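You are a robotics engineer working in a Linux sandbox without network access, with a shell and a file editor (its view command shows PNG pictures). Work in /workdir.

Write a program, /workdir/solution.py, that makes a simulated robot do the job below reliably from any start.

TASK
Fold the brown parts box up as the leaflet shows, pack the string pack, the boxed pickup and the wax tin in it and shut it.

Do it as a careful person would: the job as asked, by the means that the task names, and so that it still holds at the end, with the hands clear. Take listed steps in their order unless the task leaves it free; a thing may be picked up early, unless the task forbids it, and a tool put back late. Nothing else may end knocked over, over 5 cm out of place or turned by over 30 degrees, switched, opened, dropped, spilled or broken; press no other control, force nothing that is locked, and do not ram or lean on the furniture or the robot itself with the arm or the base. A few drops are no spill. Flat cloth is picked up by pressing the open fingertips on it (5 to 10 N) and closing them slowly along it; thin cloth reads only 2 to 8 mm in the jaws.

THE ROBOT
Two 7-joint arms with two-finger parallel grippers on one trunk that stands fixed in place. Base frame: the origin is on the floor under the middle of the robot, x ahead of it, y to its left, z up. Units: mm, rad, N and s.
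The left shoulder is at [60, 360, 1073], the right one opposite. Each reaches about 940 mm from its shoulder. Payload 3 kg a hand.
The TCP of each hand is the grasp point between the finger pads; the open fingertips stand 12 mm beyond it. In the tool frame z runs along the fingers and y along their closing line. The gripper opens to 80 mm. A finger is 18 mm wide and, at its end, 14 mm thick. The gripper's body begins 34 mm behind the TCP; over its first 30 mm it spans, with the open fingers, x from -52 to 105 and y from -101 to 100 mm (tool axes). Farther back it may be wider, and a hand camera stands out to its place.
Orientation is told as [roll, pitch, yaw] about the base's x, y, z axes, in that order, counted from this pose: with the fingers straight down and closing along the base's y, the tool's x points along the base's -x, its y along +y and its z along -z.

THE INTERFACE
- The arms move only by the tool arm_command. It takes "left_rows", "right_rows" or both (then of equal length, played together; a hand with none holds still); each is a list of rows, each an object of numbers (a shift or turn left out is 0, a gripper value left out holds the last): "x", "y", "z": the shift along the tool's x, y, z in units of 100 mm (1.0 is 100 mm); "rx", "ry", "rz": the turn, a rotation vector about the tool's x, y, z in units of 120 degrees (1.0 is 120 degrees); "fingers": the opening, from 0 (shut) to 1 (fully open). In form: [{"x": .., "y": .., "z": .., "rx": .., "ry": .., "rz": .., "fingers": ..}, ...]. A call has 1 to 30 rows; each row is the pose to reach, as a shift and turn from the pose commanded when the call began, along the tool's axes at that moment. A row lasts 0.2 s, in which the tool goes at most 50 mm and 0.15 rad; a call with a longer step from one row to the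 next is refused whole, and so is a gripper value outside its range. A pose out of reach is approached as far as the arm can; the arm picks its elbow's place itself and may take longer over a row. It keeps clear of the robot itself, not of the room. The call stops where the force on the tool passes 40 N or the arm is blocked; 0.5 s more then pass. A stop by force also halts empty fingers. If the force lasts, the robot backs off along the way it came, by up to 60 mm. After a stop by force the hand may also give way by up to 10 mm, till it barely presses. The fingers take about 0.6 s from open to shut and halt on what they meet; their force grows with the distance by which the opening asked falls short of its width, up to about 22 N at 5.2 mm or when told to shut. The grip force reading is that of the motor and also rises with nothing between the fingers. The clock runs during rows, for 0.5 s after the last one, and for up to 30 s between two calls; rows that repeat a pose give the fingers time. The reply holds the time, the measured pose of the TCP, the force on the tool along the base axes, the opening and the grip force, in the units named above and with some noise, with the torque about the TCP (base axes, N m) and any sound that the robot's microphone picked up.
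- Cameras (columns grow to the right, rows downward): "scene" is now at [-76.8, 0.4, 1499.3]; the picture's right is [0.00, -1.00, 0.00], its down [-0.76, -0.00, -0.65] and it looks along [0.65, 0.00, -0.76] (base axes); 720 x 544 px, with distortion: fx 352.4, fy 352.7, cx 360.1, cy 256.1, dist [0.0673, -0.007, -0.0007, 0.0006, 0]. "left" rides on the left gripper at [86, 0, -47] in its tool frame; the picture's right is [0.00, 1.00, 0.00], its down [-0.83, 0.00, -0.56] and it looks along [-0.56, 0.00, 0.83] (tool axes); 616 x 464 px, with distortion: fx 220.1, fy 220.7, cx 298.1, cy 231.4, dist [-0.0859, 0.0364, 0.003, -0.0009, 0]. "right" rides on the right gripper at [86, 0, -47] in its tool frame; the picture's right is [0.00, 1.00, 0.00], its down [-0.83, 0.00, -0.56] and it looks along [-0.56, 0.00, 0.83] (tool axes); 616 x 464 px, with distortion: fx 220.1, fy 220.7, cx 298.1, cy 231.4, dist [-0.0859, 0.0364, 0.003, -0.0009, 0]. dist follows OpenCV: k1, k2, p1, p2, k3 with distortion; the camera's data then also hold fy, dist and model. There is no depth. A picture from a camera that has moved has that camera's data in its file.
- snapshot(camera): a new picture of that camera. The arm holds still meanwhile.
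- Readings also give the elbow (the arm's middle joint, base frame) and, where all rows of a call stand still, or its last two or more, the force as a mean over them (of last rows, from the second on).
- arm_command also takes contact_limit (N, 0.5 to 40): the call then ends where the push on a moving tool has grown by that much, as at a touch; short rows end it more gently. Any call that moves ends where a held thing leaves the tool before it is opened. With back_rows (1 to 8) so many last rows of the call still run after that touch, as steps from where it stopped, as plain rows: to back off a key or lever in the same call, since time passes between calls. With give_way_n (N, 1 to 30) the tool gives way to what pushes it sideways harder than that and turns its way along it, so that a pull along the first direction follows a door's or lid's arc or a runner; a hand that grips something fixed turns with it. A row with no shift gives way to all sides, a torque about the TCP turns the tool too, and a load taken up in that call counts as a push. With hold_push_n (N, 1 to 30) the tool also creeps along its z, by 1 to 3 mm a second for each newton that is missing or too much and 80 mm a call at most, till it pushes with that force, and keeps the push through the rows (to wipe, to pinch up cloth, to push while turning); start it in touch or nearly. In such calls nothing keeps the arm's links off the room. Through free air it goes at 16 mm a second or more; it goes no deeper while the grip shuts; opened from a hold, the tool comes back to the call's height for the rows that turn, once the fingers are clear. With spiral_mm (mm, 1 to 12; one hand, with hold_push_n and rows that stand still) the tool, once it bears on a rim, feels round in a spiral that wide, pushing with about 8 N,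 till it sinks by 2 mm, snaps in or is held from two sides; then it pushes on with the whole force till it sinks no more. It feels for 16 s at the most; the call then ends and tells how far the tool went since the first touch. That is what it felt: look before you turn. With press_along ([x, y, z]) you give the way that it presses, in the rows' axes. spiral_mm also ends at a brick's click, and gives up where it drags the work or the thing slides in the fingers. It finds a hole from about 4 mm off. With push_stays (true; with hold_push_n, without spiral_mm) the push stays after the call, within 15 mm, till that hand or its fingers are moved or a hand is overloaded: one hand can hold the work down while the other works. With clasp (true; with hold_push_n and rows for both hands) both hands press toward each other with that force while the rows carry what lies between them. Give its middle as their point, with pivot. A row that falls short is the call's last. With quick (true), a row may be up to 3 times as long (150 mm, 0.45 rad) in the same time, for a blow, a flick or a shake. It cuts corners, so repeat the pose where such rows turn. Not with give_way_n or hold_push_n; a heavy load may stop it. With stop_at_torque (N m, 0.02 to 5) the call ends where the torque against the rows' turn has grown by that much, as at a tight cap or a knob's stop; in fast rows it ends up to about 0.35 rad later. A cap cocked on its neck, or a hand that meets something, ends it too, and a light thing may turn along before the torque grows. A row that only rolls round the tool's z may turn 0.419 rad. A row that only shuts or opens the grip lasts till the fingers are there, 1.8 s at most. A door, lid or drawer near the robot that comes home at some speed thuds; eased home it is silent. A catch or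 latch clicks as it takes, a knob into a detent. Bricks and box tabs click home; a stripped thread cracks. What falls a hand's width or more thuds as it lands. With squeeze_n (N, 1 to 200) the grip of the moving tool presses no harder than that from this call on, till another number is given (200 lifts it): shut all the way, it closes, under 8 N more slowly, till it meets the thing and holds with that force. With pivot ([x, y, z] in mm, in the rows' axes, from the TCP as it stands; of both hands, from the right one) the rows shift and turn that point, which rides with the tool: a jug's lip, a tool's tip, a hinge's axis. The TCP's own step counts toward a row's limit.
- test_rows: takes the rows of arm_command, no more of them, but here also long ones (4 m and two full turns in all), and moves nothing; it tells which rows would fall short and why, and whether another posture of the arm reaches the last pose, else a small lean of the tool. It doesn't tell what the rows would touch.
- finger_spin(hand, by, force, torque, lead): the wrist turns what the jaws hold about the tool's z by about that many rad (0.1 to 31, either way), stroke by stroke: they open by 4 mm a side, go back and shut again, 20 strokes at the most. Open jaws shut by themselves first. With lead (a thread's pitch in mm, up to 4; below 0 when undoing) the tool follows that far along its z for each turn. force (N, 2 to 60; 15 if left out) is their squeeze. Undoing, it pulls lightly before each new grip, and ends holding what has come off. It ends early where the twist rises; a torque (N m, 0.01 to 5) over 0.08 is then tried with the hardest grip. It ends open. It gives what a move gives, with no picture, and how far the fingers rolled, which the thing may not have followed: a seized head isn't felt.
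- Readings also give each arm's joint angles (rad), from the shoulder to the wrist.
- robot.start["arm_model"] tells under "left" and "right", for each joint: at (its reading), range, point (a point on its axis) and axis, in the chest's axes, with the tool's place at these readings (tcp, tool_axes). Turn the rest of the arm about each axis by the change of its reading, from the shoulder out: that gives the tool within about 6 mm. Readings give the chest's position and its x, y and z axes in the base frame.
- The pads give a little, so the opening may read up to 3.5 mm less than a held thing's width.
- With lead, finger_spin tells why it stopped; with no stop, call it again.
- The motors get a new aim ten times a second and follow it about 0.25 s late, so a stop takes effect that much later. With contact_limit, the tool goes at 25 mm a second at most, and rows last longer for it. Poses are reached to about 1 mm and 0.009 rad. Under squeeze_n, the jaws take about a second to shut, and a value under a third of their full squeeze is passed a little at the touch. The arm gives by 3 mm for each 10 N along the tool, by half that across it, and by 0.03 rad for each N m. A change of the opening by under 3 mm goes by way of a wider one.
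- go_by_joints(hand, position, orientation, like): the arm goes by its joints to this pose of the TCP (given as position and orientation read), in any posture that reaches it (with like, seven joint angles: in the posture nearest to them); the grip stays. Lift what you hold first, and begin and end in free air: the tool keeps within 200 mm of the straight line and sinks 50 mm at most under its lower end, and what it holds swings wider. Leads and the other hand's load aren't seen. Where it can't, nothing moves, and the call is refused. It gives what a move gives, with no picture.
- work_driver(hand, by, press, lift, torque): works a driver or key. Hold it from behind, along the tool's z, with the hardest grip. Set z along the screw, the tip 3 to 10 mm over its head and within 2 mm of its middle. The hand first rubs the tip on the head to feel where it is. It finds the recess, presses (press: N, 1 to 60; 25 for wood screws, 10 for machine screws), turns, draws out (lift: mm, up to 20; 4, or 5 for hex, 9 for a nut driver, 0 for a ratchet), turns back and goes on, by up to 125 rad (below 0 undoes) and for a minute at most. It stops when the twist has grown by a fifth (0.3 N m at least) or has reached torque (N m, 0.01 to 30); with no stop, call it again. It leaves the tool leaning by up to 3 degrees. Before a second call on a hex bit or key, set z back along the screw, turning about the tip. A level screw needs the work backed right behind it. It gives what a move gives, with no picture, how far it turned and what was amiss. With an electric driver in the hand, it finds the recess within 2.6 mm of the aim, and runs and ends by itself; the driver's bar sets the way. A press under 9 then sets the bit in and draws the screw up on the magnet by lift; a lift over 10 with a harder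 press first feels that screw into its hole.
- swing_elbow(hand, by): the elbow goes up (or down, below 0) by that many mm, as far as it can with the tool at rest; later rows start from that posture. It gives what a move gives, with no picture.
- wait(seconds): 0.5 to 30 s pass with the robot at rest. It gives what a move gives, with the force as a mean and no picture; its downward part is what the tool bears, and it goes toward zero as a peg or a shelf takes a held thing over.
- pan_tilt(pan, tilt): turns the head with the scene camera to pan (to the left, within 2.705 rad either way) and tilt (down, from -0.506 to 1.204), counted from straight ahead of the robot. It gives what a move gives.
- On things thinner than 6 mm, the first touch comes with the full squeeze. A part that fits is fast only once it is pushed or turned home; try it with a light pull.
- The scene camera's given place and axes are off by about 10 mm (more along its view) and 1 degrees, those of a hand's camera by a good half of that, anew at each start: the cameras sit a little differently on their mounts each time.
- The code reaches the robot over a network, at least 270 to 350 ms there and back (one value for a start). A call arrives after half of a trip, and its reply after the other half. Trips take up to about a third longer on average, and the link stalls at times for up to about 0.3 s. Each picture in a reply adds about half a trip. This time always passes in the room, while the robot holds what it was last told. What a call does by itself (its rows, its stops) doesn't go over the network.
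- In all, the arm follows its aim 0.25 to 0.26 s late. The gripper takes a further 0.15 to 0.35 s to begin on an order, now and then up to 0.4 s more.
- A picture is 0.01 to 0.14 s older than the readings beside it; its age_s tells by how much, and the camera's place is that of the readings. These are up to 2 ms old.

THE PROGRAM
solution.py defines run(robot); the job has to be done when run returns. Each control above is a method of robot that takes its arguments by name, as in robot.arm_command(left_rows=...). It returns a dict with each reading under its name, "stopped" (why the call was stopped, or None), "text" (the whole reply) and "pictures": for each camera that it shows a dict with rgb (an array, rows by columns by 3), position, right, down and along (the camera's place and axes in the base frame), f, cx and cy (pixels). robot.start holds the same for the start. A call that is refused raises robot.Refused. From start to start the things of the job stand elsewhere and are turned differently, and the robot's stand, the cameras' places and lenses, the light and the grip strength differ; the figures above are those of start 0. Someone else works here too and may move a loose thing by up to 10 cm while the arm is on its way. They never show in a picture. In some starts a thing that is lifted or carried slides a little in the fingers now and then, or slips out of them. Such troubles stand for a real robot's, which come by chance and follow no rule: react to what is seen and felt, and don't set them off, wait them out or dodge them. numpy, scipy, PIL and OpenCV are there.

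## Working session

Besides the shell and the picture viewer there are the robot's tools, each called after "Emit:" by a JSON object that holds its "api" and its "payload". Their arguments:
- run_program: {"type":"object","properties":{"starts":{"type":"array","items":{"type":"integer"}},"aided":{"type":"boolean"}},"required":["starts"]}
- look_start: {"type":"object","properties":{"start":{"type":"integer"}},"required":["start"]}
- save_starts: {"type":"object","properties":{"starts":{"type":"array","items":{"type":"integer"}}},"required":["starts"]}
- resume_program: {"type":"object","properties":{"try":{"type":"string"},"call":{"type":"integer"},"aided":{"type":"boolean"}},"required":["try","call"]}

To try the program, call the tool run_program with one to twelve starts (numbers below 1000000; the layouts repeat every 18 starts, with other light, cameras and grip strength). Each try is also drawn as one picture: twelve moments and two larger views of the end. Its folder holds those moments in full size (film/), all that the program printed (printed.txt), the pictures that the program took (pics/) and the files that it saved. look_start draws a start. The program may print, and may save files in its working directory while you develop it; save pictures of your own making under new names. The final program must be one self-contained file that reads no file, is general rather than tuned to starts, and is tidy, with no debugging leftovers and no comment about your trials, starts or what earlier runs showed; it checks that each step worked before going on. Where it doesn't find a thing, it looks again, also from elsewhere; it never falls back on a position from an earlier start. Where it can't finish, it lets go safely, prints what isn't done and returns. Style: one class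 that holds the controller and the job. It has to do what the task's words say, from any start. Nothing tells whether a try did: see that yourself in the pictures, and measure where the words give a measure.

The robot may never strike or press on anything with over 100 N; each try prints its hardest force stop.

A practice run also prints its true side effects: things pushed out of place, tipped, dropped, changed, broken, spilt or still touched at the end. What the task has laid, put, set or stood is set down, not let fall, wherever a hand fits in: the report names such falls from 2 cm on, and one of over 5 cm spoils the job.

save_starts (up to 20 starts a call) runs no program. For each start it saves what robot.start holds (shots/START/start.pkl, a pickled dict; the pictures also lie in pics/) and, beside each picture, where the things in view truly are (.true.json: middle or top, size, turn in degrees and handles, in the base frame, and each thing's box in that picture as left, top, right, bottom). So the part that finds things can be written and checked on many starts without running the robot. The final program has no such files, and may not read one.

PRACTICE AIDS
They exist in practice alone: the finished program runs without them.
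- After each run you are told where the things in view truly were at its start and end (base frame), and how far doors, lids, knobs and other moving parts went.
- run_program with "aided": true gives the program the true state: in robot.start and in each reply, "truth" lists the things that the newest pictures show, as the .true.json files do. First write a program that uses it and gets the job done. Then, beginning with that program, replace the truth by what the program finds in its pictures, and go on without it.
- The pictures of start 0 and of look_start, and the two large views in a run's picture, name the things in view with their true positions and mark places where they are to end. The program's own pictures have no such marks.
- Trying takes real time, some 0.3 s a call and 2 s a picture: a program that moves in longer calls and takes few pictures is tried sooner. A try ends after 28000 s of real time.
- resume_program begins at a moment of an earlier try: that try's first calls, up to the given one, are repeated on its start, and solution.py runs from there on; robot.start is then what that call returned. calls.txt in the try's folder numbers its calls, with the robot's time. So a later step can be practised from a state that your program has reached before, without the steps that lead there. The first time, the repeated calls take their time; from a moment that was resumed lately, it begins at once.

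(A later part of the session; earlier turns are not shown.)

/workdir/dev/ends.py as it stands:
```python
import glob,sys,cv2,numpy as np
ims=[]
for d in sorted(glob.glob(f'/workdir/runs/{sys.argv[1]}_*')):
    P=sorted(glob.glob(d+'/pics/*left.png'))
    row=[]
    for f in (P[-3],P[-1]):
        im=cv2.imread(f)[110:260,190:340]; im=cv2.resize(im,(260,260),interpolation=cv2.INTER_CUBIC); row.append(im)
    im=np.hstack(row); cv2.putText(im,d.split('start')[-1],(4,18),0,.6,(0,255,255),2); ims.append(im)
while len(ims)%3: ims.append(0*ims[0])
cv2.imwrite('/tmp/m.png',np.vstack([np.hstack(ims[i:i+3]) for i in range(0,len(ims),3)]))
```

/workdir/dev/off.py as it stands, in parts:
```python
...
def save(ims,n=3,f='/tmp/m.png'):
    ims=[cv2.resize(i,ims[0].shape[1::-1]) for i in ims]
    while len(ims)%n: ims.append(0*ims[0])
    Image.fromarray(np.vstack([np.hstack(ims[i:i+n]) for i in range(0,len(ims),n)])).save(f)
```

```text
truly, at the start (base frame, mm): brown parts box middle [607.0, 101.0, 741.0], turned 3.0 degrees; string pack middle [823.0, 222.0, 748.0], turned 82.0 degrees; brown parts box inside top [607.0, 103.0, 743.0], turned 3.0 degrees; boxed pickup middle [820.0, 55.0, 750.0], turned 53.0 degrees; wax tin middle [784.0, -44.0, 749.0], turned -38.0 degrees; brown parts box left lid wing middle [502.0, 286.0, 741.0], turned to 0.0 degrees (shut 90.0, open 0.0); brown parts box left back ear middle [496.0, 191.0, 741.0], turned to 0.0 degrees (shut 90.0, open 0.0); brown parts box lid middle [597.0, 288.0, 741.0], turned to 0.0 degrees (shut 90.0, open 0.0); brown parts box back wall middle [602.0, 197.0, 741.0], turned to -0.0 degrees (shut 90.0, open 0.0); brown parts box lid flap middle [593.0, 375.0, 741.0], turned to 0.0 degrees (shut 90.0, open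 0.0); brown parts box left front ear middle [506.0, -1.0, 741.0], turned to -0.0 degrees (shut 90.0, open 0.0); brown parts box left side middle [501.0, 96.0, 741.0], turned to -0.0 degrees (shut 90.0, open 0.0); brown parts box inner wall middle [615.0, -50.0, 741.0], turned to 0.0 degrees (shut 90.0, open 0.0); brown parts box wall top middle [613.0, -23.0, 741.0], turned to -0.0 degrees (shut 90.0, open 0.0); brown parts box front wall middle [612.0, 5.0, 741.0], turned to -0.0 degrees (shut 90.0, open 0.0); brown parts box right lid wing middle [693.0, 296.0, 741.0], turned to 0.0 degrees (shut 90.0, open 0.0)
truly, at the end (base frame, mm): brown parts box inside top [576.0, 27.0, 743.0], turned 7.0 degrees; brown parts box back wall middle [568.0, 98.0, 766.0], turned to 87.5 degrees (shut 90.0, open 0.0); brown parts box wall top middle [584.0, -42.0, 791.0], turned to 90.1 degrees (shut 90.0, open 0.0); brown parts box front wall middle [585.0, -46.0, 766.0], turned to 89.4 degrees (shut 90.0, open 0.0); brown parts box lid middle [575.0, 33.0, 789.0], turned to 93.5 degrees (shut 90.0, open 0.0); brown parts box left lid wing middle [500.0, 21.0, 771.0], turned to 91.6 degrees (shut 90.0, open 0.0); brown parts box inner wall middle [584.0, -39.0, 766.0], turned to 89.1 degrees (shut 90.0, open 0.0); brown parts box left side middle [495.0, 16.0, 766.0], turned to 89.4 degrees (shut 90.0, open 0.0)
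truly, parts that move: brown parts box left lid wing turns from 90 (shut) to 0 (open) degrees: 0 at the start, -0.1 to 166.6 on the way, 91.6 at the end; brown parts box left back ear turns from 90 (shut) to 0 (open) degrees: 0 at the start, -10.4 to 168.1 on the way, 89.4 at the end; brown parts box lid turns from 90 (shut) to 0 (open) degrees: 0 at the start, -0.6 to 93.5 on the way, 93.5 at the end; brown parts box back wall turns from 90 (shut) to 0 (open) degrees: -0 at the start, -1.1 to 90.6 on the way, 87.5 at the end; brown parts box lid flap turns from 90 (shut) to 0 (open) degrees: 0 at the start, 0 to 102.3 on the way, 86.2 at the end; brown parts box left front ear turns from 90 (shut) to 0 (open) degrees: -0 at the start, -10.4 to 145.3 on the way, 89.6 at the end; brown parts box left side turns from 90 (shut) to 0 (open) degrees: -0 at the start, -0 to 139.7 on the way, 89.4 at the end; brown parts box inner wall turns from 90 (shut) to 0 (open) degrees: 0 at the start, 0 to 123.9 on the way, 89.1 at the end
The box is folded, packed and shut.

start 6028: the program ran to its end; ended at 1370 s after 672 calls; force stops 0; side effects: none; picture: runs/092_start6028/film.png
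truly, at the start (base frame, mm): brown parts box middle [569.0, 88.0, 741.0], turned 12.0 degrees; string pack middle [779.0, 165.0, 748.0], turned 140.0 degrees; brown parts box inside top [568.0, 90.0, 743.0], turned 12.0 degrees; boxed pickup middle [754.0, -140.0, 750.0], turned -78.0 degrees; wax tin middle [842.0, -53.0, 749.0], turned 150.0 degrees; brown parts box right lid wing middle [623.0, 294.0, 741.0], turned to 0.0 degrees (shut 90.0, open 0.0); brown parts box right back ear middle [653.0, 203.0, 741.0], turned to 0.0 degrees (shut 90.0, open 0.0); brown parts box lid middle [531.0, 271.0, 741.0], turned to 0.0 degrees (shut 90.0, open 0.0); brown parts box back wall middle [549.0, 182.0, 741.0], turned to -0.0 degrees (shut 90.0, open 0.0); brown parts box lid flap middle [513.0, 356.0, 741.0], turned to 0.0 degrees (shut 90.0, open 0.0); brown parts box right side middle [673.0, 110.0, 741.0], turned to -0.0 degrees (shut 90.0, open 0.0); brown parts box left lid wing middle [436.0, 255.0, 741.0], turned to 0.0 degrees (shut 90.0, open 0.0); brown parts box left back ear middle [445.0, 160.0, 741.0], turned to 0.0 degrees (shut 90.0, open 0.0); brown parts box left front ear middle [485.0, -29.0, 741.0], turned to -0.0 degrees (shut 90.0, open 0.0); brown parts box inner wall middle [600.0, -60.0, 741.0], turned to 0.0 degrees (shut 90.0, open 0.0); brown parts box left side middle [465.0, 66.0, 741.0], turned to 0.0 degrees (shut 90.0, open 0.0)
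truly, at the end (base frame, mm): brown parts box middle [597.0, 32.0, 741.0], turned 6.0 degrees; brown parts box back wall middle [589.0, 105.0, 766.0], turned to 87.4 degrees (shut 90.0, open 0.0); brown parts box left lid wing middle [521.0, 28.0, 771.0], turned to 90.6 degrees (shut 90.0, open 0.0); brown parts box lid middle [597.0, 40.0, 790.0], turned to 93.0 degrees (shut 90.0, open 0.0); brown parts box left side middle [516.0, 23.0, 766.0], turned to 89.3 degrees (shut 90.0, open 0.0); brown parts box wall top middle [605.0, -36.0, 791.0], turned to 89.9 degrees (shut 90.0, open 0.0); brown parts box front wall middle [606.0, -39.0, 766.0], turned to 89.4 degrees (shut 90.0, open 0.0); brown parts box inner wall middle [605.0, -32.0, 766.0], turned to 89.3 degrees (shut 90.0, open 0.0)
truly, parts that move: brown parts box right lid wing turns from 90 (shut) to 0 (open) degrees: 0 at the start, 0 to 166.3 on the way, 91.1 at the end; brown parts box right back ear turns from 90 (shut) to 0 (open) degrees: 0 at the start, -8.4 to 166.8 on the way, 89.4 at the end; brown parts box lid turns from 90 (shut) to 0 (open) degrees: 0 at the start, -0.7 to 93 on the way, 93 at the end; brown parts box back wall turns from 90 (shut) to 0 (open) degrees: -0 at the start, -0.5 to 90.5 on the way, 87.4 at the end; brown parts box lid flap turns from 90 (shut) to 0 (open) degrees: 0 at the start, 0 to 98.8 on the way, 86.7 at the end; brown parts box right side turns from 90 (shut) to 0 (open) degrees: -0 at the start, -0 to 138.8 on the way, 89.3 at the end; brown parts box left lid wing turns from 90 (shut) to 0 (open) degrees: 0 at the start, 0 to 165.3 on the way, 90.6 at the end; brown parts box left back ear turns from 90 (shut) to 0 (open) degrees: 0 at the start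, -11 to 166.9 on the way, 89.4 at the end
shut: the flap does not go in
The box is folded, packed and shut.

start 6029: the program ran to its end; ended at 1352 s after 664 calls; force stops 0; side effects: none; picture: runs/092_start6029/film.png
truly, at the start (base frame, mm): brown parts box middle [482.0, 0.0, 741.0], turned 13.0 degrees; string pack middle [689.0, 166.0, 748.0], turned -60.0 degrees; brown parts box inside top [481.0, 2.0, 743.0], turned 13.0 degrees; boxed pickup middle [734.0, 19.0, 750.0], turned -88.0 degrees; wax tin middle [728.0, -135.0, 749.0], turned -3.0 degrees; brown parts box right lid wing middle [531.0, 207.0, 741.0], turned to 0.0 degrees (shut 90.0, open 0.0); brown parts box lid flap middle [419.0, 266.0, 741.0], turned to 0.0 degrees (shut 90.0, open 0.0); brown parts box inner wall middle [516.0, -148.0, 741.0], turned to 0.0 degrees (shut 90.0, open 0.0); brown parts box right front ear middle [607.0, -71.0, 741.0], turned to -0.0 degrees (shut 90.0, open 0.0); brown parts box lid middle [439.0, 182.0, 741.0], turned to 0.0 degrees (shut 90.0, open 0.0); brown parts box wall top middle [510.0, -121.0, 741.0], turned to -0.0 degrees (shut 90.0, open 0.0); brown parts box front wall middle [504.0, -94.0, 741.0], turned to -0.0 degrees (shut 90.0, open 0.0); brown parts box right back ear middle [563.0, 117.0, 741.0], turned to 0.0 degrees (shut 90.0, open 0.0); brown parts box back wall middle [460.0, 94.0, 741.0], turned to -0.0 degrees (shut 90.0, open 0.0); brown parts box left lid wing middle [345.0, 164.0, 741.0], turned to 0.0 degrees (shut 90.0, open 0.0); brown parts box right side middle [585.0, 24.0, 741.0], turned to -0.0 degrees (shut 90.0, open 0.0)
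truly, at the end (base frame, mm): brown parts box inside top [512.0, 14.0, 743.0], turned 11.0 degrees; brown parts box back wall middle [498.0, 83.0, 766.0], turned to 87.5 degrees (shut 90.0, open 0.0); pin block middle [768.0, 465.0, 749.0], turned -90.0 degrees; brown parts box wall top middle [526.0, -55.0, 791.0], turned to 90.1 degrees (shut 90.0, open 0.0); brown parts box front wall middle [526.0, -58.0, 766.0], turned to 89.4 degrees (shut 90.0, open 0.0); brown parts box inner wall middle [525.0, -51.0, 766.0], turned to 89.1 degrees (shut 90.0, open 0.0); brown parts box lid middle [511.0, 19.0, 789.0], turned to 93.6 degrees (shut 90.0, open 0.0); brown parts box left lid wing middle [436.0, 1.0, 771.0], turned to 90.9 degrees (shut 90.0, open 0.0); brown parts box right side middle [592.0, 28.0, 766.0], turned to 89.4 degrees (shut 90.0, open 0.0); brown parts box left side middle [432.0, -4.0, 766.0], turned to 89.4 degrees (shut 90.0, open 0.0)
truly, parts that move: brown parts box right lid wing turns from 90 (shut) to 0 (open) degrees: 0 at the start, 0 to 166.5 on the way, 91.2 at the end; brown parts box lid flap turns from 90 (shut) to 0 (open) degrees: 0 at the start, 0 to 104.9 on the way, 86.1 at the end; brown parts box inner wall turns from 90 (shut) to 0 (open) degrees: 0 at the start, 0 to 125 on the way, 89.1 at the end; brown parts box right front ear turns from 90 (shut) to 0 (open) degrees: -0 at the start, -9.2 to 143.4 on the way, 89.6 at the end; brown parts box lid turns from 90 (shut) to 0 (open) degrees: 0 at the start, -0.7 to 93.6 on the way, 93.6 at the end; brown parts box wall top turns from 90 (shut) to 0 (open) degrees: -0 at the start, -0.2 to 91.4 on the way, 90.1 at the end; brown parts box front wall turns from 90 (shut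) to 0 (open) degrees: -0 at the start, -0.2 to 92.7 on the way, 89.4 at the end; brown parts box right back ear turns from 90 (shut) to 0 (open) degrees: 0 at the start, -9.1 to 165.1 on the way, 89.5 at the end
shut: the flap does not go in
The box is folded, packed and shut.

start 6034: the program ran to its end; ended at 1376 s after 681 calls; force stops 0; side effects: none; picture: runs/092_start6034/film.png
truly, at the start (base frame, mm): brown parts box middle [473.0, -51.0, 741.0], turned -14.0 degrees; string pack middle [712.0, 135.0, 748.0], turned 108.0 degrees; brown parts box inside top [473.0, -50.0, 743.0], turned -14.0 degrees; boxed pickup middle [727.0, -18.0, 750.0], turned -118.0 degrees; wax tin middle [648.0, -260.0, 749.0], turned -150.0 degrees; brown parts box right front ear middle [552.0, -172.0, 741.0], turned to -0.0 degrees (shut 90.0, open 0.0); brown parts box inner wall middle [436.0, -199.0, 741.0], turned to 0.0 degrees (shut 90.0, open 0.0); brown parts box wall top middle [443.0, -172.0, 741.0], turned to -0.0 degrees (shut 90.0, open 0.0); brown parts box right side middle [576.0, -77.0, 741.0], turned to -0.0 degrees (shut 90.0, open 0.0); brown parts box front wall middle [449.0, -145.0, 741.0], turned to -0.0 degrees (shut 90.0, open 0.0); brown parts box lid middle [518.0, 130.0, 741.0], turned to -0.0 degrees (shut 90.0, open 0.0); brown parts box right lid wing middle [612.0, 110.0, 741.0], turned to 0.0 degrees (shut 90.0, open 0.0); brown parts box lid flap middle [539.0, 214.0, 741.0], turned to 0.0 degrees (shut 90.0, open 0.0); brown parts box back wall middle [496.0, 42.0, 741.0], turned to -0.0 degrees (shut 90.0, open 0.0); brown parts box right back ear middle [599.0, 16.0, 741.0], turned to 0.0 degrees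 (shut 90.0, open 0.0); brown parts box left lid wing middle [426.0, 156.0, 741.0], turned to 0.0 degrees (shut 90.0, open 0.0)
truly, at the end (base frame, mm): brown parts box back wall middle [509.0, 83.0, 766.0], turned to 87.4 degrees (shut 90.0, open 0.0); pin block middle [768.0, 465.0, 749.0], turned -90.0 degrees; brown parts box wall top middle [527.0, -57.0, 791.0], turned to 89.9 degrees (shut 90.0, open 0.0); brown parts box front wall middle [527.0, -60.0, 766.0], turned to 89.4 degrees (shut 90.0, open 0.0); brown parts box inner wall middle [526.0, -53.0, 766.0], turned to 89.3 degrees (shut 90.0, open 0.0); brown parts box lid flap middle [526.0, -49.0, 772.0], turned to 87.5 degrees (shut 90.0, open 0.0); brown parts box lid middle [517.0, 18.0, 791.0], turned to 92.1 degrees (shut 90.0, open 0.0); brown parts box left lid wing middle [442.0, 5.0, 773.0], turned to 91.8 degrees (shut 90.0, open 0.0); brown parts box left side middle [437.0, 1.0, 766.0], turned to 89.2 degrees (shut 90.0, open 0.0); brown parts box right side middle [599.0, 22.0, 766.0], turned to 89.4 degrees (shut 90.0, open 0.0)
truly, parts that move: brown parts box right front ear turns from 90 (shut) to 0 (open) degrees: -0 at the start, -12.5 to 141.4 on the way, 89.6 at the end; brown parts box inner wall turns from 90 (shut) to 0 (open) degrees: 0 at the start, 0 to 123.9 on the way, 89.3 at the end; brown parts box wall top turns from 90 (shut) to 0 (open) degrees: -0 at the start, -0.2 to 91.4 on the way, 89.9 at the end; brown parts box right side turns from 90 (shut) to 0 (open) degrees: -0 at the start, -0 to 140.7 on the way, 89.4 at the end; brown parts box front wall turns from 90 (shut) to 0 (open) degrees: -0 at the start, -0.2 to 90.7 on the way, 89.4 at the end; brown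 parts box lid turns from 90 (shut) to 0 (open) degrees: -0 at the start, -0.8 to 92.1 on the way, 92.1 at the end; brown parts box right lid wing turns from 90 (shut) to 0 (open) degrees: 0 at the start, 0 to 166.1 on the way, 91 at the end; brown parts box lid flap turns from 90 (shut) to 0 (open) degrees: 0 at the start, 0 to 101.8 on the way, 87.5 at the end
pack boxed pickup: the boxed pickup slipped out of the fingers
The box is folded, packed and shut.

start 6036: the program ran to its end; ended at 1327 s after 635 calls; force stops 0; side effects: none; picture: runs/092_start6036/film.png
truly, at the start (base frame, mm): brown parts box middle [476.0, -234.0, 741.0], turned 1.0 degrees; string pack middle [661.0, 96.0, 748.0], turned -91.0 degrees; brown parts box inside top [476.0, -232.0, 743.0], turned 1.0 degrees; boxed pickup middle [728.0, -88.0, 750.0], turned -92.0 degrees; wax tin middle [722.0, -277.0, 749.0], turned 73.0 degrees; brown parts box inner wall middle [478.0, -385.0, 741.0], turned to -0.0 degrees (shut 90.0, open 0.0); brown parts box wall top middle [478.0, -358.0, 741.0], turned to -0.0 degrees (shut 90.0, open 0.0); brown parts box front wall middle [477.0, -330.0, 741.0], turned to -0.0 degrees (shut 90.0, open 0.0); brown parts box lid flap middle [471.0, 40.0, 741.0], turned to 0.0 degrees (shut 90.0, open 0.0); brown parts box right front ear middle [583.0, -329.0, 741.0], turned to -0.0 degrees (shut 90.0, open 0.0); brown parts box right lid wing middle [568.0, -42.0, 741.0], turned to 0.0 degrees (shut 90.0, open 0.0); brown parts box left front ear middle [371.0, -333.0, 741.0], turned to -0.0 degrees (shut 90.0, open 0.0); brown parts box right side middle [582.0, -232.0, 741.0], turned to -0.0 degrees (shut 90.0, open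 0.0); brown parts box lid middle [473.0, -46.0, 741.0], turned to -0.0 degrees (shut 90.0, open 0.0); brown parts box left side middle [370.0, -235.0, 741.0], turned to -0.0 degrees (shut 90.0, open 0.0); brown parts box right back ear middle [580.0, -136.0, 741.0], turned to 0.0 degrees (shut 90.0, open 0.0)
truly, at the end (base frame, mm): pin block middle [718.0, 415.0, 749.0], turned -90.0 degrees; brown parts box back wall middle [461.0, 96.0, 766.0], turned to 87.4 degrees (shut 90.0, open 0.0); brown parts box wall top middle [476.0, -44.0, 791.0], turned to 90.0 degrees (shut 90.0, open 0.0); brown parts box front wall middle [476.0, -47.0, 766.0], turned to 89.4 degrees (shut 90.0, open 0.0); brown parts box lid middle [468.0, 31.0, 790.0], turned to 92.7 degrees (shut 90.0, open 0.0); brown parts box inner wall middle [475.0, -40.0, 766.0], turned to 89.1 degrees (shut 90.0, open 0.0); brown parts box right side middle [550.0, 32.0, 766.0], turned to 89.2 degrees (shut 90.0, open 0.0); brown parts box left lid wing middle [392.0, 21.0, 772.0], turned to 90.2 degrees (shut 90.0, open 0.0); brown parts box left side middle [387.0, 16.0, 766.0], turned to 89.2 degrees (shut 90.0, open 0.0)
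truly, parts that move: brown parts box inner wall turns from 90 (shut) to 0 (open) degrees: -0 at the start, -0 to 123.4 on the way, 89.1 at the end; brown parts box wall top turns from 90 (shut) to 0 (open) degrees: -0 at the start, -0.2 to 91.3 on the way, 90 at the end; brown parts box front wall turns from 90 (shut) to 0 (open) degrees: -0 at the start, -0.2 to 92.2 on the way, 89.4 at the end; brown parts box lid flap turns from 90 (shut) to 0 (open) degrees: 0 at the start, 0 to 103 on the way, 86.9 at the end; brown parts box right front ear turns from 90 (shut) to 0 (open) degrees: -0 at the start, -8.7 to 143.4 on the way, 89.6 at the end; brown parts box right lid wing turns from 90 (shut) to 0 (open) degrees: 0 at the start, 0 to 166 on the way, 91.1 at the end; brown parts box left front ear turns from 90 (shut) to 0 (open) degrees: -0 at the start, -7.9 to 144 on the way, 89.6 at the end; brown parts box right side turns from 90 (shut) to 0 (open) degrees: -0 at the start, -0 to 138.9 on the way, 89.2 at the end
The box is folded, packed and shut.

start 6037: the program ran to its end; ended at 1349 s after 628 calls; force stops 0; side effects: none; picture: runs/092_start6037/film.png
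truly, at the start (base frame, mm): brown parts box middle [432.0, 135.0, 741.0], turned 16.0 degrees; string pack middle [568.0, -157.0, 748.0], turned -13.0 degrees; brown parts box inside top [432.0, 136.0, 743.0], turned 16.0 degrees; boxed pickup middle [619.0, 281.0, 750.0], turned 109.0 degrees; wax tin middle [601.0, -40.0, 749.0], turned -105.0 degrees; brown parts box inner wall middle [474.0, -11.0, 741.0], turned to 0.0 degrees (shut 90.0, open 0.0); brown parts box wall top middle [466.0, 15.0, 741.0], turned to -0.0 degrees (shut 90.0, open 0.0); brown parts box right front ear middle [561.0, 70.0, 741.0], turned to -0.0 degrees (shut 90.0, open 0.0); brown parts box right back ear middle [508.0, 256.0, 741.0], turned to 0.0 degrees (shut 90.0, open 0.0); brown parts box front wall middle [459.0, 42.0, 741.0], turned to -0.0 degrees (shut 90.0, open 0.0); brown parts box right lid wing middle [472.0, 344.0, 741.0], turned to 0.0 degrees (shut 90.0, open 0.0); brown parts box right side middle [534.0, 164.0, 741.0], turned to -0.0 degrees (shut 90.0, open 0.0); brown parts box back wall middle [406.0, 227.0, 741.0], turned to -0.0 degrees (shut 90.0, open 0.0); brown parts box lid middle [381.0, 315.0, 741.0], turned to 0.0 degrees (shut 90.0, open 0.0); brown parts box left front ear middle [357.0, 12.0, 741.0], turned to -0.0 degrees (shut 90.0, open 0.0); brown parts box lid flap middle [357.0, 398.0, 741.0], turned to 0.0 degrees (shut 90.0, open 0.0)
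truly, at the end (base frame, mm): brown parts box inside top [434.0, 21.0, 743.0], turned 2.0 degrees; brown parts box back wall middle [431.0, 92.0, 766.0], turned to 87.5 degrees (shut 90.0, open 0.0); pin block middle [718.0, 565.0, 749.0], turned -90.0 degrees; brown parts box wall top middle [437.0, -49.0, 791.0], turned to 90.0 degrees (shut 90.0, open 0.0); brown parts box front wall middle [437.0, -52.0, 766.0], turned to 89.4 degrees (shut 90.0, open 0.0); brown parts box inner wall middle [437.0, -45.0, 766.0], turned to 89.2 degrees (shut 90.0, open 0.0); brown parts box lid middle [434.0, 27.0, 789.0], turned to 93.5 degrees (shut 90.0, open 0.0); brown parts box right side middle [516.0, 23.0, 766.0], turned to 89.4 degrees (shut 90.0, open 0.0); brown parts box left lid wing middle [357.0, 21.0, 771.0], turned to 91.9 degrees (shut 90.0, open 0.0); brown parts box left side middle [352.0, 16.0, 766.0], turned to 89.4 degrees (shut 90.0, open 0.0)
truly, parts that move: brown parts box inner wall turns from 90 (shut) to 0 (open) degrees: 0 at the start, 0 to 123.1 on the way, 89.2 at the end; brown parts box wall top turns from 90 (shut) to 0 (open) degrees: -0 at the start, -0.2 to 91.5 on the way, 90 at the end; brown parts box right front ear turns from 90 (shut) to 0 (open) degrees: -0 at the start, -9.3 to 143.7 on the way, 89.6 at the end; brown parts box right back ear turns from 90 (shut) to 0 (open) degrees: 0 at the start, -9.2 to 166.3 on the way, 89.4 at the end; brown parts box front wall turns from 90 (shut) to 0 (open) degrees: -0 at the start, -0.2 to 92.4 on the way, 89.4 at the end; brown parts box right lid wing turns from 90 (shut) to 0 (open) degrees: 0 at the start, 0 to 163.1 on the way, 89.8 at the end; brown parts box right side turns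 from 90 (shut) to 0 (open) degrees: -0 at the start, -0 to 139.3 on the way, 89.4 at the end; brown parts box back wall turns from 90 (shut) to 0 (open) degrees: -0 at the start, -0.7 to 90.6 on the way, 87.5 at the end
The box is folded, packed and shut.

start 6039: the program ran to its end; ended at 1442 s after 689 calls; force stops 0; side effects: none; picture: runs/092_start6039/film.png
truly, at the start (base frame, mm): brown parts box middle [648.0, -4.0, 741.0], turned -6.0 degrees; string pack middle [860.0, 61.0, 748.0], turned -9.0 degrees; brown parts box inside top [648.0, -3.0, 743.0], turned -6.0 degrees; boxed pickup middle [864.0, -64.0, 750.0], turned -66.0 degrees; wax tin middle [747.0, -253.0, 749.0], turned -30.0 degrees; brown parts box left lid wing middle [574.0, 195.0, 741.0], turned to 0.0 degrees (shut 90.0, open 0.0); brown parts box left back ear middle [553.0, 103.0, 741.0], turned to 0.0 degrees (shut 90.0, open 0.0); brown parts box lid middle [669.0, 182.0, 741.0], turned to -0.0 degrees (shut 90.0, open 0.0); brown parts box back wall middle [659.0, 91.0, 741.0], turned to -0.0 degrees (shut 90.0, open 0.0); brown parts box lid flap middle [679.0, 268.0, 741.0], turned to 0.0 degrees (shut 90.0, open 0.0); brown parts box left side middle [542.0, 8.0, 741.0], turned to -0.0 degrees (shut 90.0, open 0.0); brown parts box right lid wing middle [764.0, 174.0, 741.0], turned to 0.0 degrees (shut 90.0, open 0.0); brown parts box right back ear middle [764.0, 79.0, 741.0], turned to 0.0 degrees (shut 90.0, open 0.0); brown parts box inner wall middle [631.0, -155.0, 741.0], turned to 0.0 degrees (shut 90.0, open 0.0); brown parts box left front ear middle [532.0, -89.0, 741.0], turned to -0.0 degrees (shut 90.0, open 0.0); brown parts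 box wall top middle [634.0, -128.0, 741.0], turned to -0.0 degrees (shut 90.0, open 0.0)
truly, at the end (base frame, mm): brown parts box back wall middle [609.0, 98.0, 766.0], turned to 87.5 degrees (shut 90.0, open 0.0); brown parts box left lid wing middle [539.0, 22.0, 771.0], turned to 90.5 degrees (shut 90.0, open 0.0); brown parts box wall top middle [624.0, -42.0, 791.0], turned to 89.7 degrees (shut 90.0, open 0.0); brown parts box left side middle [535.0, 17.0, 766.0], turned to 89.4 degrees (shut 90.0, open 0.0); brown parts box lid middle [616.0, 33.0, 789.0], turned to 93.4 degrees (shut 90.0, open 0.0); brown parts box front wall middle [624.0, -46.0, 766.0], turned to 89.4 degrees (shut 90.0, open 0.0); brown parts box inner wall middle [623.0, -39.0, 766.0], turned to 89.5 degrees (shut 90.0, open 0.0)
truly, parts that move: brown parts box left lid wing turns from 90 (shut) to 0 (open) degrees: 0 at the start, 0 to 164.9 on the way, 90.5 at the end; brown parts box left back ear turns from 90 (shut) to 0 (open) degrees: 0 at the start, -7.7 to 166.9 on the way, 89.4 at the end; brown parts box lid turns from 90 (shut) to 0 (open) degrees: -0 at the start, -0.7 to 93.4 on the way, 93.4 at the end; brown parts box back wall turns from 90 (shut) to 0 (open) degrees: -0 at the start, -0.7 to 90.5 on the way, 87.5 at the end; brown parts box lid flap turns from 90 (shut) to 0 (open) degrees: 0 at the start, 0 to 104.4 on the way, 86.3 at the end; brown parts box left side turns from 90 (shut) to 0 (open) degrees: -0 at the start, -0 to 138.4 on the way, 89.4 at the end; brown parts box right lid wing turns from 90 (shut) to 0 (open) degrees: 0 at the start, 0 to 165.9 on the way, 91 at the end; brown parts box right back ear turns from 90 (shut) to 0 (open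) degrees: 0 at the start, -9.4 to 165.8 on the way, 89.4 at the end
pack string pack: the string pack slipped out of the fingers
The box is folded, packed and shut.

start 6040: the program ran to its end; ended at 1398 s after 652 calls; force stops 0; side effects: none; picture: runs/092_start6040/film.png
truly, at the start (base frame, mm): brown parts box middle [611.0, -101.0, 741.0], turned -13.0 degrees; string pack middle [829.0, 139.0, 748.0], turned 106.0 degrees; brown parts box inside top [612.0, -99.0, 743.0], turned -13.0 degrees; boxed pickup middle [834.0, 6.0, 750.0], turned 26.0 degrees; wax tin middle [800.0, -181.0, 749.0], turned 155.0 degrees; brown parts box left lid wing middle [560.0, 106.0, 741.0], turned to 0.0 degrees (shut 90.0, open 0.0); brown parts box left back ear middle [529.0, 16.0, 741.0], turned to 0.0 degrees (shut 90.0, open 0.0); brown parts box lid middle [652.0, 82.0, 741.0], turned to 0.0 degrees (shut 90.0, open 0.0); brown parts box lid flap middle [671.0, 166.0, 741.0], turned to 0.0 degrees (shut 90.0, open 0.0); brown parts box back wall middle [633.0, -7.0, 741.0], turned to -0.0 degrees (shut 90.0, open 0.0); brown parts box inner wall middle [578.0, -249.0, 741.0], turned to 0.0 degrees (shut 90.0, open 0.0); brown parts box wall top middle [584.0, -222.0, 741.0], turned to -0.0 degrees (shut 90.0, open 0.0); brown parts box right front ear middle [694.0, -219.0, 741.0], turned to -0.0 degrees (shut 90.0, open 0.0); brown parts box front wall middle [590.0, -195.0, 741.0], turned to -0.0 degrees (shut 90.0, open 0.0); brown parts box left side middle [508.0, -78.0, 741.0], turned to -0.0 degrees (shut 90.0, open 0.0); brown parts box right lid wing middle [746.0, 64.0, 741.0], turned to 0.0 degrees (shut 90.0, open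 0.0)
truly, at the end (base frame, mm): brown parts box middle [609.0, 17.0, 741.0], turned 6.0 degrees; brown parts box inside top [609.0, 19.0, 743.0], turned 6.0 degrees; brown parts box back wall middle [602.0, 90.0, 766.0], turned to 87.5 degrees (shut 90.0, open 0.0); brown parts box wall top middle [616.0, -51.0, 791.0], turned to 89.2 degrees (shut 90.0, open 0.0); brown parts box front wall middle [616.0, -54.0, 766.0], turned to 89.4 degrees (shut 90.0, open 0.0); brown parts box inner wall middle [616.0, -47.0, 766.0], turned to 89.9 degrees (shut 90.0, open 0.0); brown parts box left lid wing middle [532.0, 14.0, 771.0], turned to 91.0 degrees (shut 90.0, open 0.0); brown parts box lid middle [609.0, 25.0, 789.0], turned to 93.6 degrees (shut 90.0, open 0.0); brown parts box left side middle [528.0, 9.0, 766.0], turned to 89.4 degrees (shut 90.0, open 0.0)
truly, parts that move: brown parts box left lid wing turns from 90 (shut) to 0 (open) degrees: 0 at the start, 0 to 165.4 on the way, 91 at the end; brown parts box left back ear turns from 90 (shut) to 0 (open) degrees: 0 at the start, -8.7 to 164.6 on the way, 89.5 at the end; brown parts box lid turns from 90 (shut) to 0 (open) degrees: 0 at the start, -0.7 to 93.6 on the way, 93.6 at the end; brown parts box lid flap turns from 90 (shut) to 0 (open) degrees: 0 at the start, 0 to 100.8 on the way, 86 at the end; brown parts box back wall turns from 90 (shut) to 0 (open) degrees: -0 at the start, -0.7 to 90.5 on the way, 87.5 at the end; brown parts box inner wall turns from 90 (shut) to 0 (open) degrees: 0 at the start, 0 to 124.7 on the way, 89.9 at the end; brown parts box wall top turns from 90 (shut) to 0 (open) degrees: -0 at the start, -0.2 to 91.1 on the way, 89.2 at the end; brown parts box right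 front ear turns from 90 (shut) to 0 (open) degrees: -0 at the start, -9.9 to 141 on the way, 89.6 at the end
The box is folded, packed and shut.

start 6041: the program ran to its end; ended at 1381 s after 662 calls; force stops 1, the hardest at 40 N; side effects: none; picture: runs/092_start6041/film.png
truly, at the start (base frame, mm): brown parts box middle [457.0, -107.0, 741.0], turned -11.0 degrees; string pack middle [637.0, 174.0, 748.0], turned 104.0 degrees; brown parts box inside top [458.0, -106.0, 743.0], turned -11.0 degrees; boxed pickup middle [709.0, -37.0, 750.0], turned 154.0 degrees; wax tin middle [678.0, -210.0, 749.0], turned -90.0 degrees; brown parts box right front ear middle [542.0, -224.0, 741.0], turned to -0.0 degrees (shut 90.0, open 0.0); brown parts box inner wall middle [428.0, -256.0, 741.0], turned to -0.0 degrees (shut 90.0, open 0.0); brown parts box wall top middle [433.0, -229.0, 741.0], turned to -0.0 degrees (shut 90.0, open 0.0); brown parts box front wall middle [439.0, -202.0, 741.0], turned to -0.0 degrees (shut 90.0, open 0.0); brown parts box right side middle [562.0, -128.0, 741.0], turned to -0.0 degrees (shut 90.0, open 0.0); brown parts box lid flap middle [511.0, 161.0, 741.0], turned to 0.0 degrees (shut 90.0, open 0.0); brown parts box right lid wing middle [588.0, 61.0, 741.0], turned to 0.0 degrees (shut 90.0, open 0.0); brown parts box left front ear middle [334.0, -182.0, 741.0], turned to -0.0 degrees (shut 90.0, open 0.0); brown parts box lid middle [494.0, 76.0, 741.0], turned to -0.0 degrees (shut 90.0, open 0.0); brown parts box right back ear middle [580.0, -34.0, 741.0], turned to 0.0 degrees (shut 90.0, open 0.0); leaflet middle [886.0, 18.0, 873.0], turned -87.0 degrees
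truly, at the end (base frame, mm): pin block middle [718.0, 515.0, 749.0], turned -90.0 degrees; brown parts box back wall middle [462.0, 89.0, 766.0], turned to 87.4 degrees (shut 90.0, open 0.0); brown parts box wall top middle [482.0, -51.0, 791.0], turned to 90.2 degrees (shut 90.0, open 0.0); brown parts box front wall middle [482.0, -55.0, 766.0], turned to 89.4 degrees (shut 90.0, open 0.0); brown parts box inner wall middle [481.0, -47.0, 766.0], turned to 89.0 degrees (shut 90.0, open 0.0); brown parts box lid middle [471.0, 24.0, 791.0], turned to 92.0 degrees (shut 90.0, open 0.0); brown parts box right side middle [553.0, 28.0, 766.0], turned to 89.3 degrees (shut 90.0, open 0.0); brown parts box left lid wing middle [396.0, 10.0, 773.0], turned to 91.4 degrees (shut 90.0, open 0.0); brown parts box left side middle [391.0, 5.0, 766.0], turned to 89.3 degrees (shut 90.0, open 0.0)
truly, parts that move: brown parts box right front ear turns from 90 (shut) to 0 (open) degrees: -0 at the start, -8 to 143.8 on the way, 89.6 at the end; brown parts box inner wall turns from 90 (shut) to 0 (open) degrees: -0 at the start, -0 to 123.2 on the way, 89 at the end; brown parts box wall top turns from 90 (shut) to 0 (open) degrees: -0 at the start, -0.2 to 91.5 on the way, 90.2 at the end; brown parts box front wall turns from 90 (shut) to 0 (open) degrees: -0 at the start, -0.2 to 92.8 on the way, 89.4 at the end; brown parts box right side turns from 90 (shut) to 0 (open) degrees: -0 at the start, -0 to 138.6 on the way, 89.3 at the end; brown parts box lid flap turns from 90 (shut) to 0 (open) degrees: 0 at the start, 0 to 102.2 on the way, 87.5 at the end; brown parts box right lid wing turns from 90 (shut) to 0 (open) degrees: 0 at the start, 0 to 166.4 on the way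, 91.9 at the end; brown parts box left front ear turns from 90 (shut) to 0 (open) degrees: -0 at the start, -11.3 to 143.5 on the way, 89.6 at the end
fold back ears: stopped in row 6 (right hand): the force on the tool passed its limit at 40 N (the readings are from after the stop); the commanded pose is now the measured one
The box is folded, packed and shut.
```

```bash
cd /workdir && cp solution.py dev/final_092.py && cp -r src dev/src092; python3 dev/ends.py 092
```

```text
(no output)
```

View /tmp/m.png

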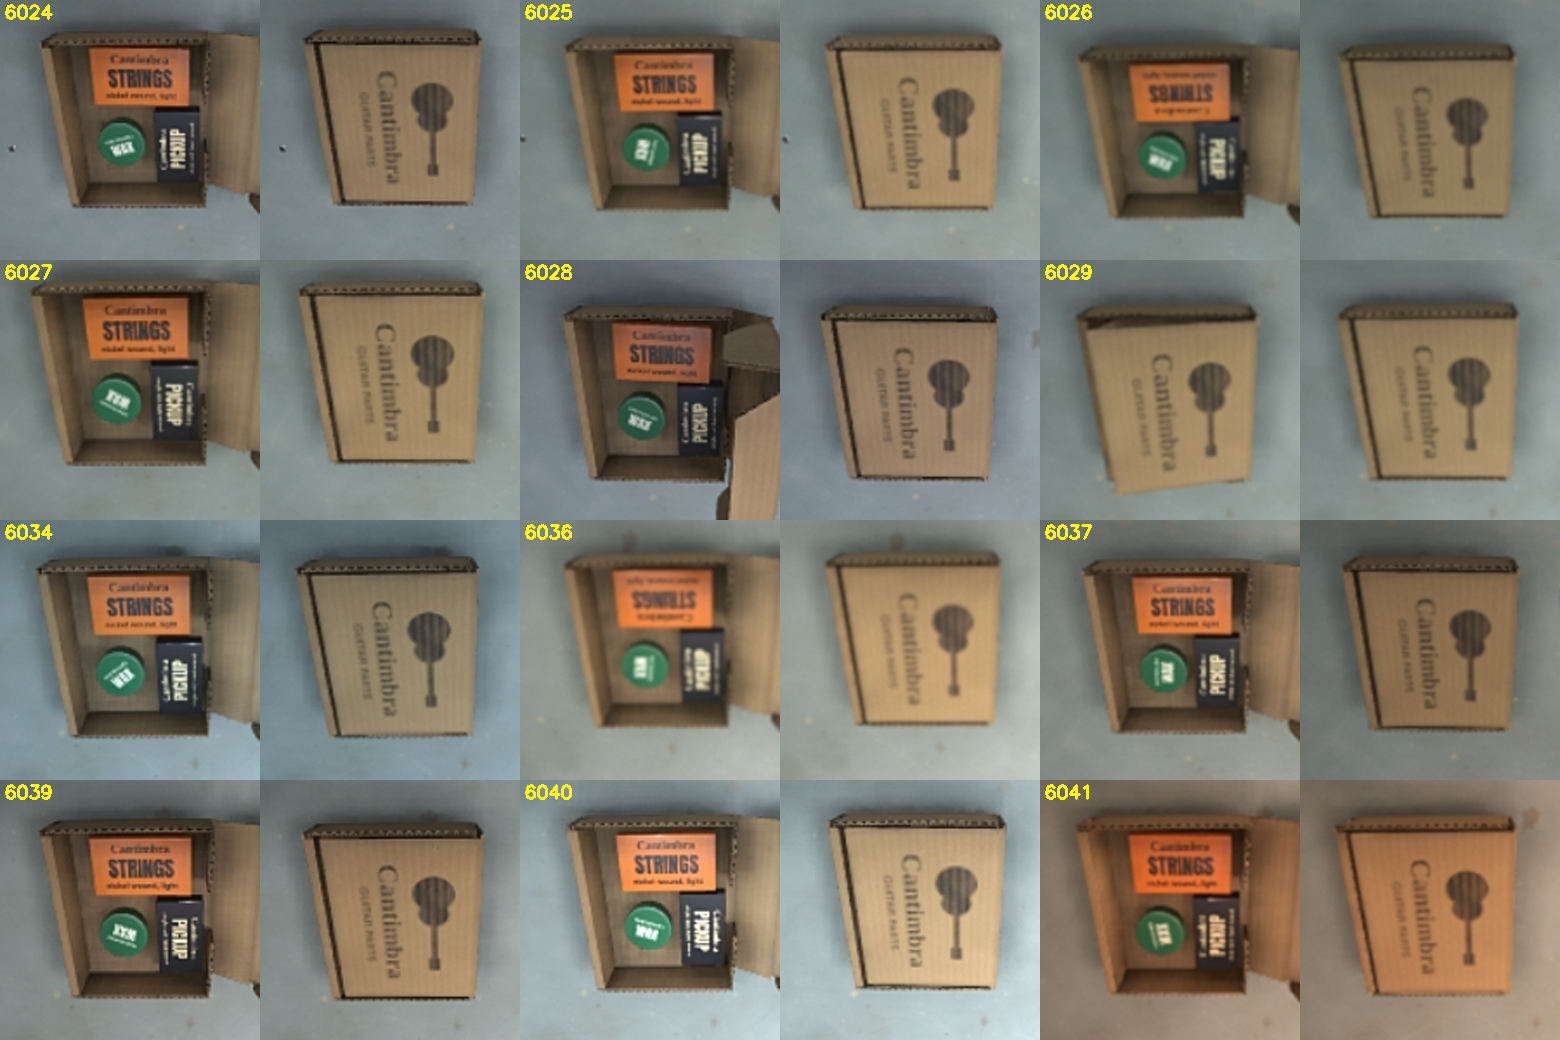

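```bash
cd /workdir && ls runs/092_start6029/pics | grep png | tail -12; ls runs/092_start6028/pics | grep png | tail -12; python3 - <<'EOF'
import glob
from PIL import Image
rows=[]
for s in (6028,6029):
    fs=sorted(glob.glob(f'/workdir/runs/092_start{s}/pics/*.png'))[-8:]
    rows.append([Image.open(f).resize((462,348)) for f in fs])
M=Image.new('RGB',(462*4,348*4))
k=0
for r in rows:
    for im in r:
        M.paste(im,(462*(k%4),348*(k//4))); k+=1
M.save('/tmp/m.png')
EOF
grep -n -i "limit at\|passed" runs/092_start6041/calls.txt | head; head -3 runs/092_start6041/calls.txt
```

```text
615_right.png
625_right.png
632_left.png
633_left.png
652_right.png
654_right.png
682_left.png
683_left.png
697_right.png
699_right.png
719_left.png
720_left.png
623_right.png
633_right.png
640_left.png
641_left.png
660_right.png
662_right.png
689_left.png
690_left.png
705_right.png
707_right.png
727_left.png
728_left.png
1 0.9 s arm_command
2 3.3 s arm_command
3 5.2 s go_by_joints
```

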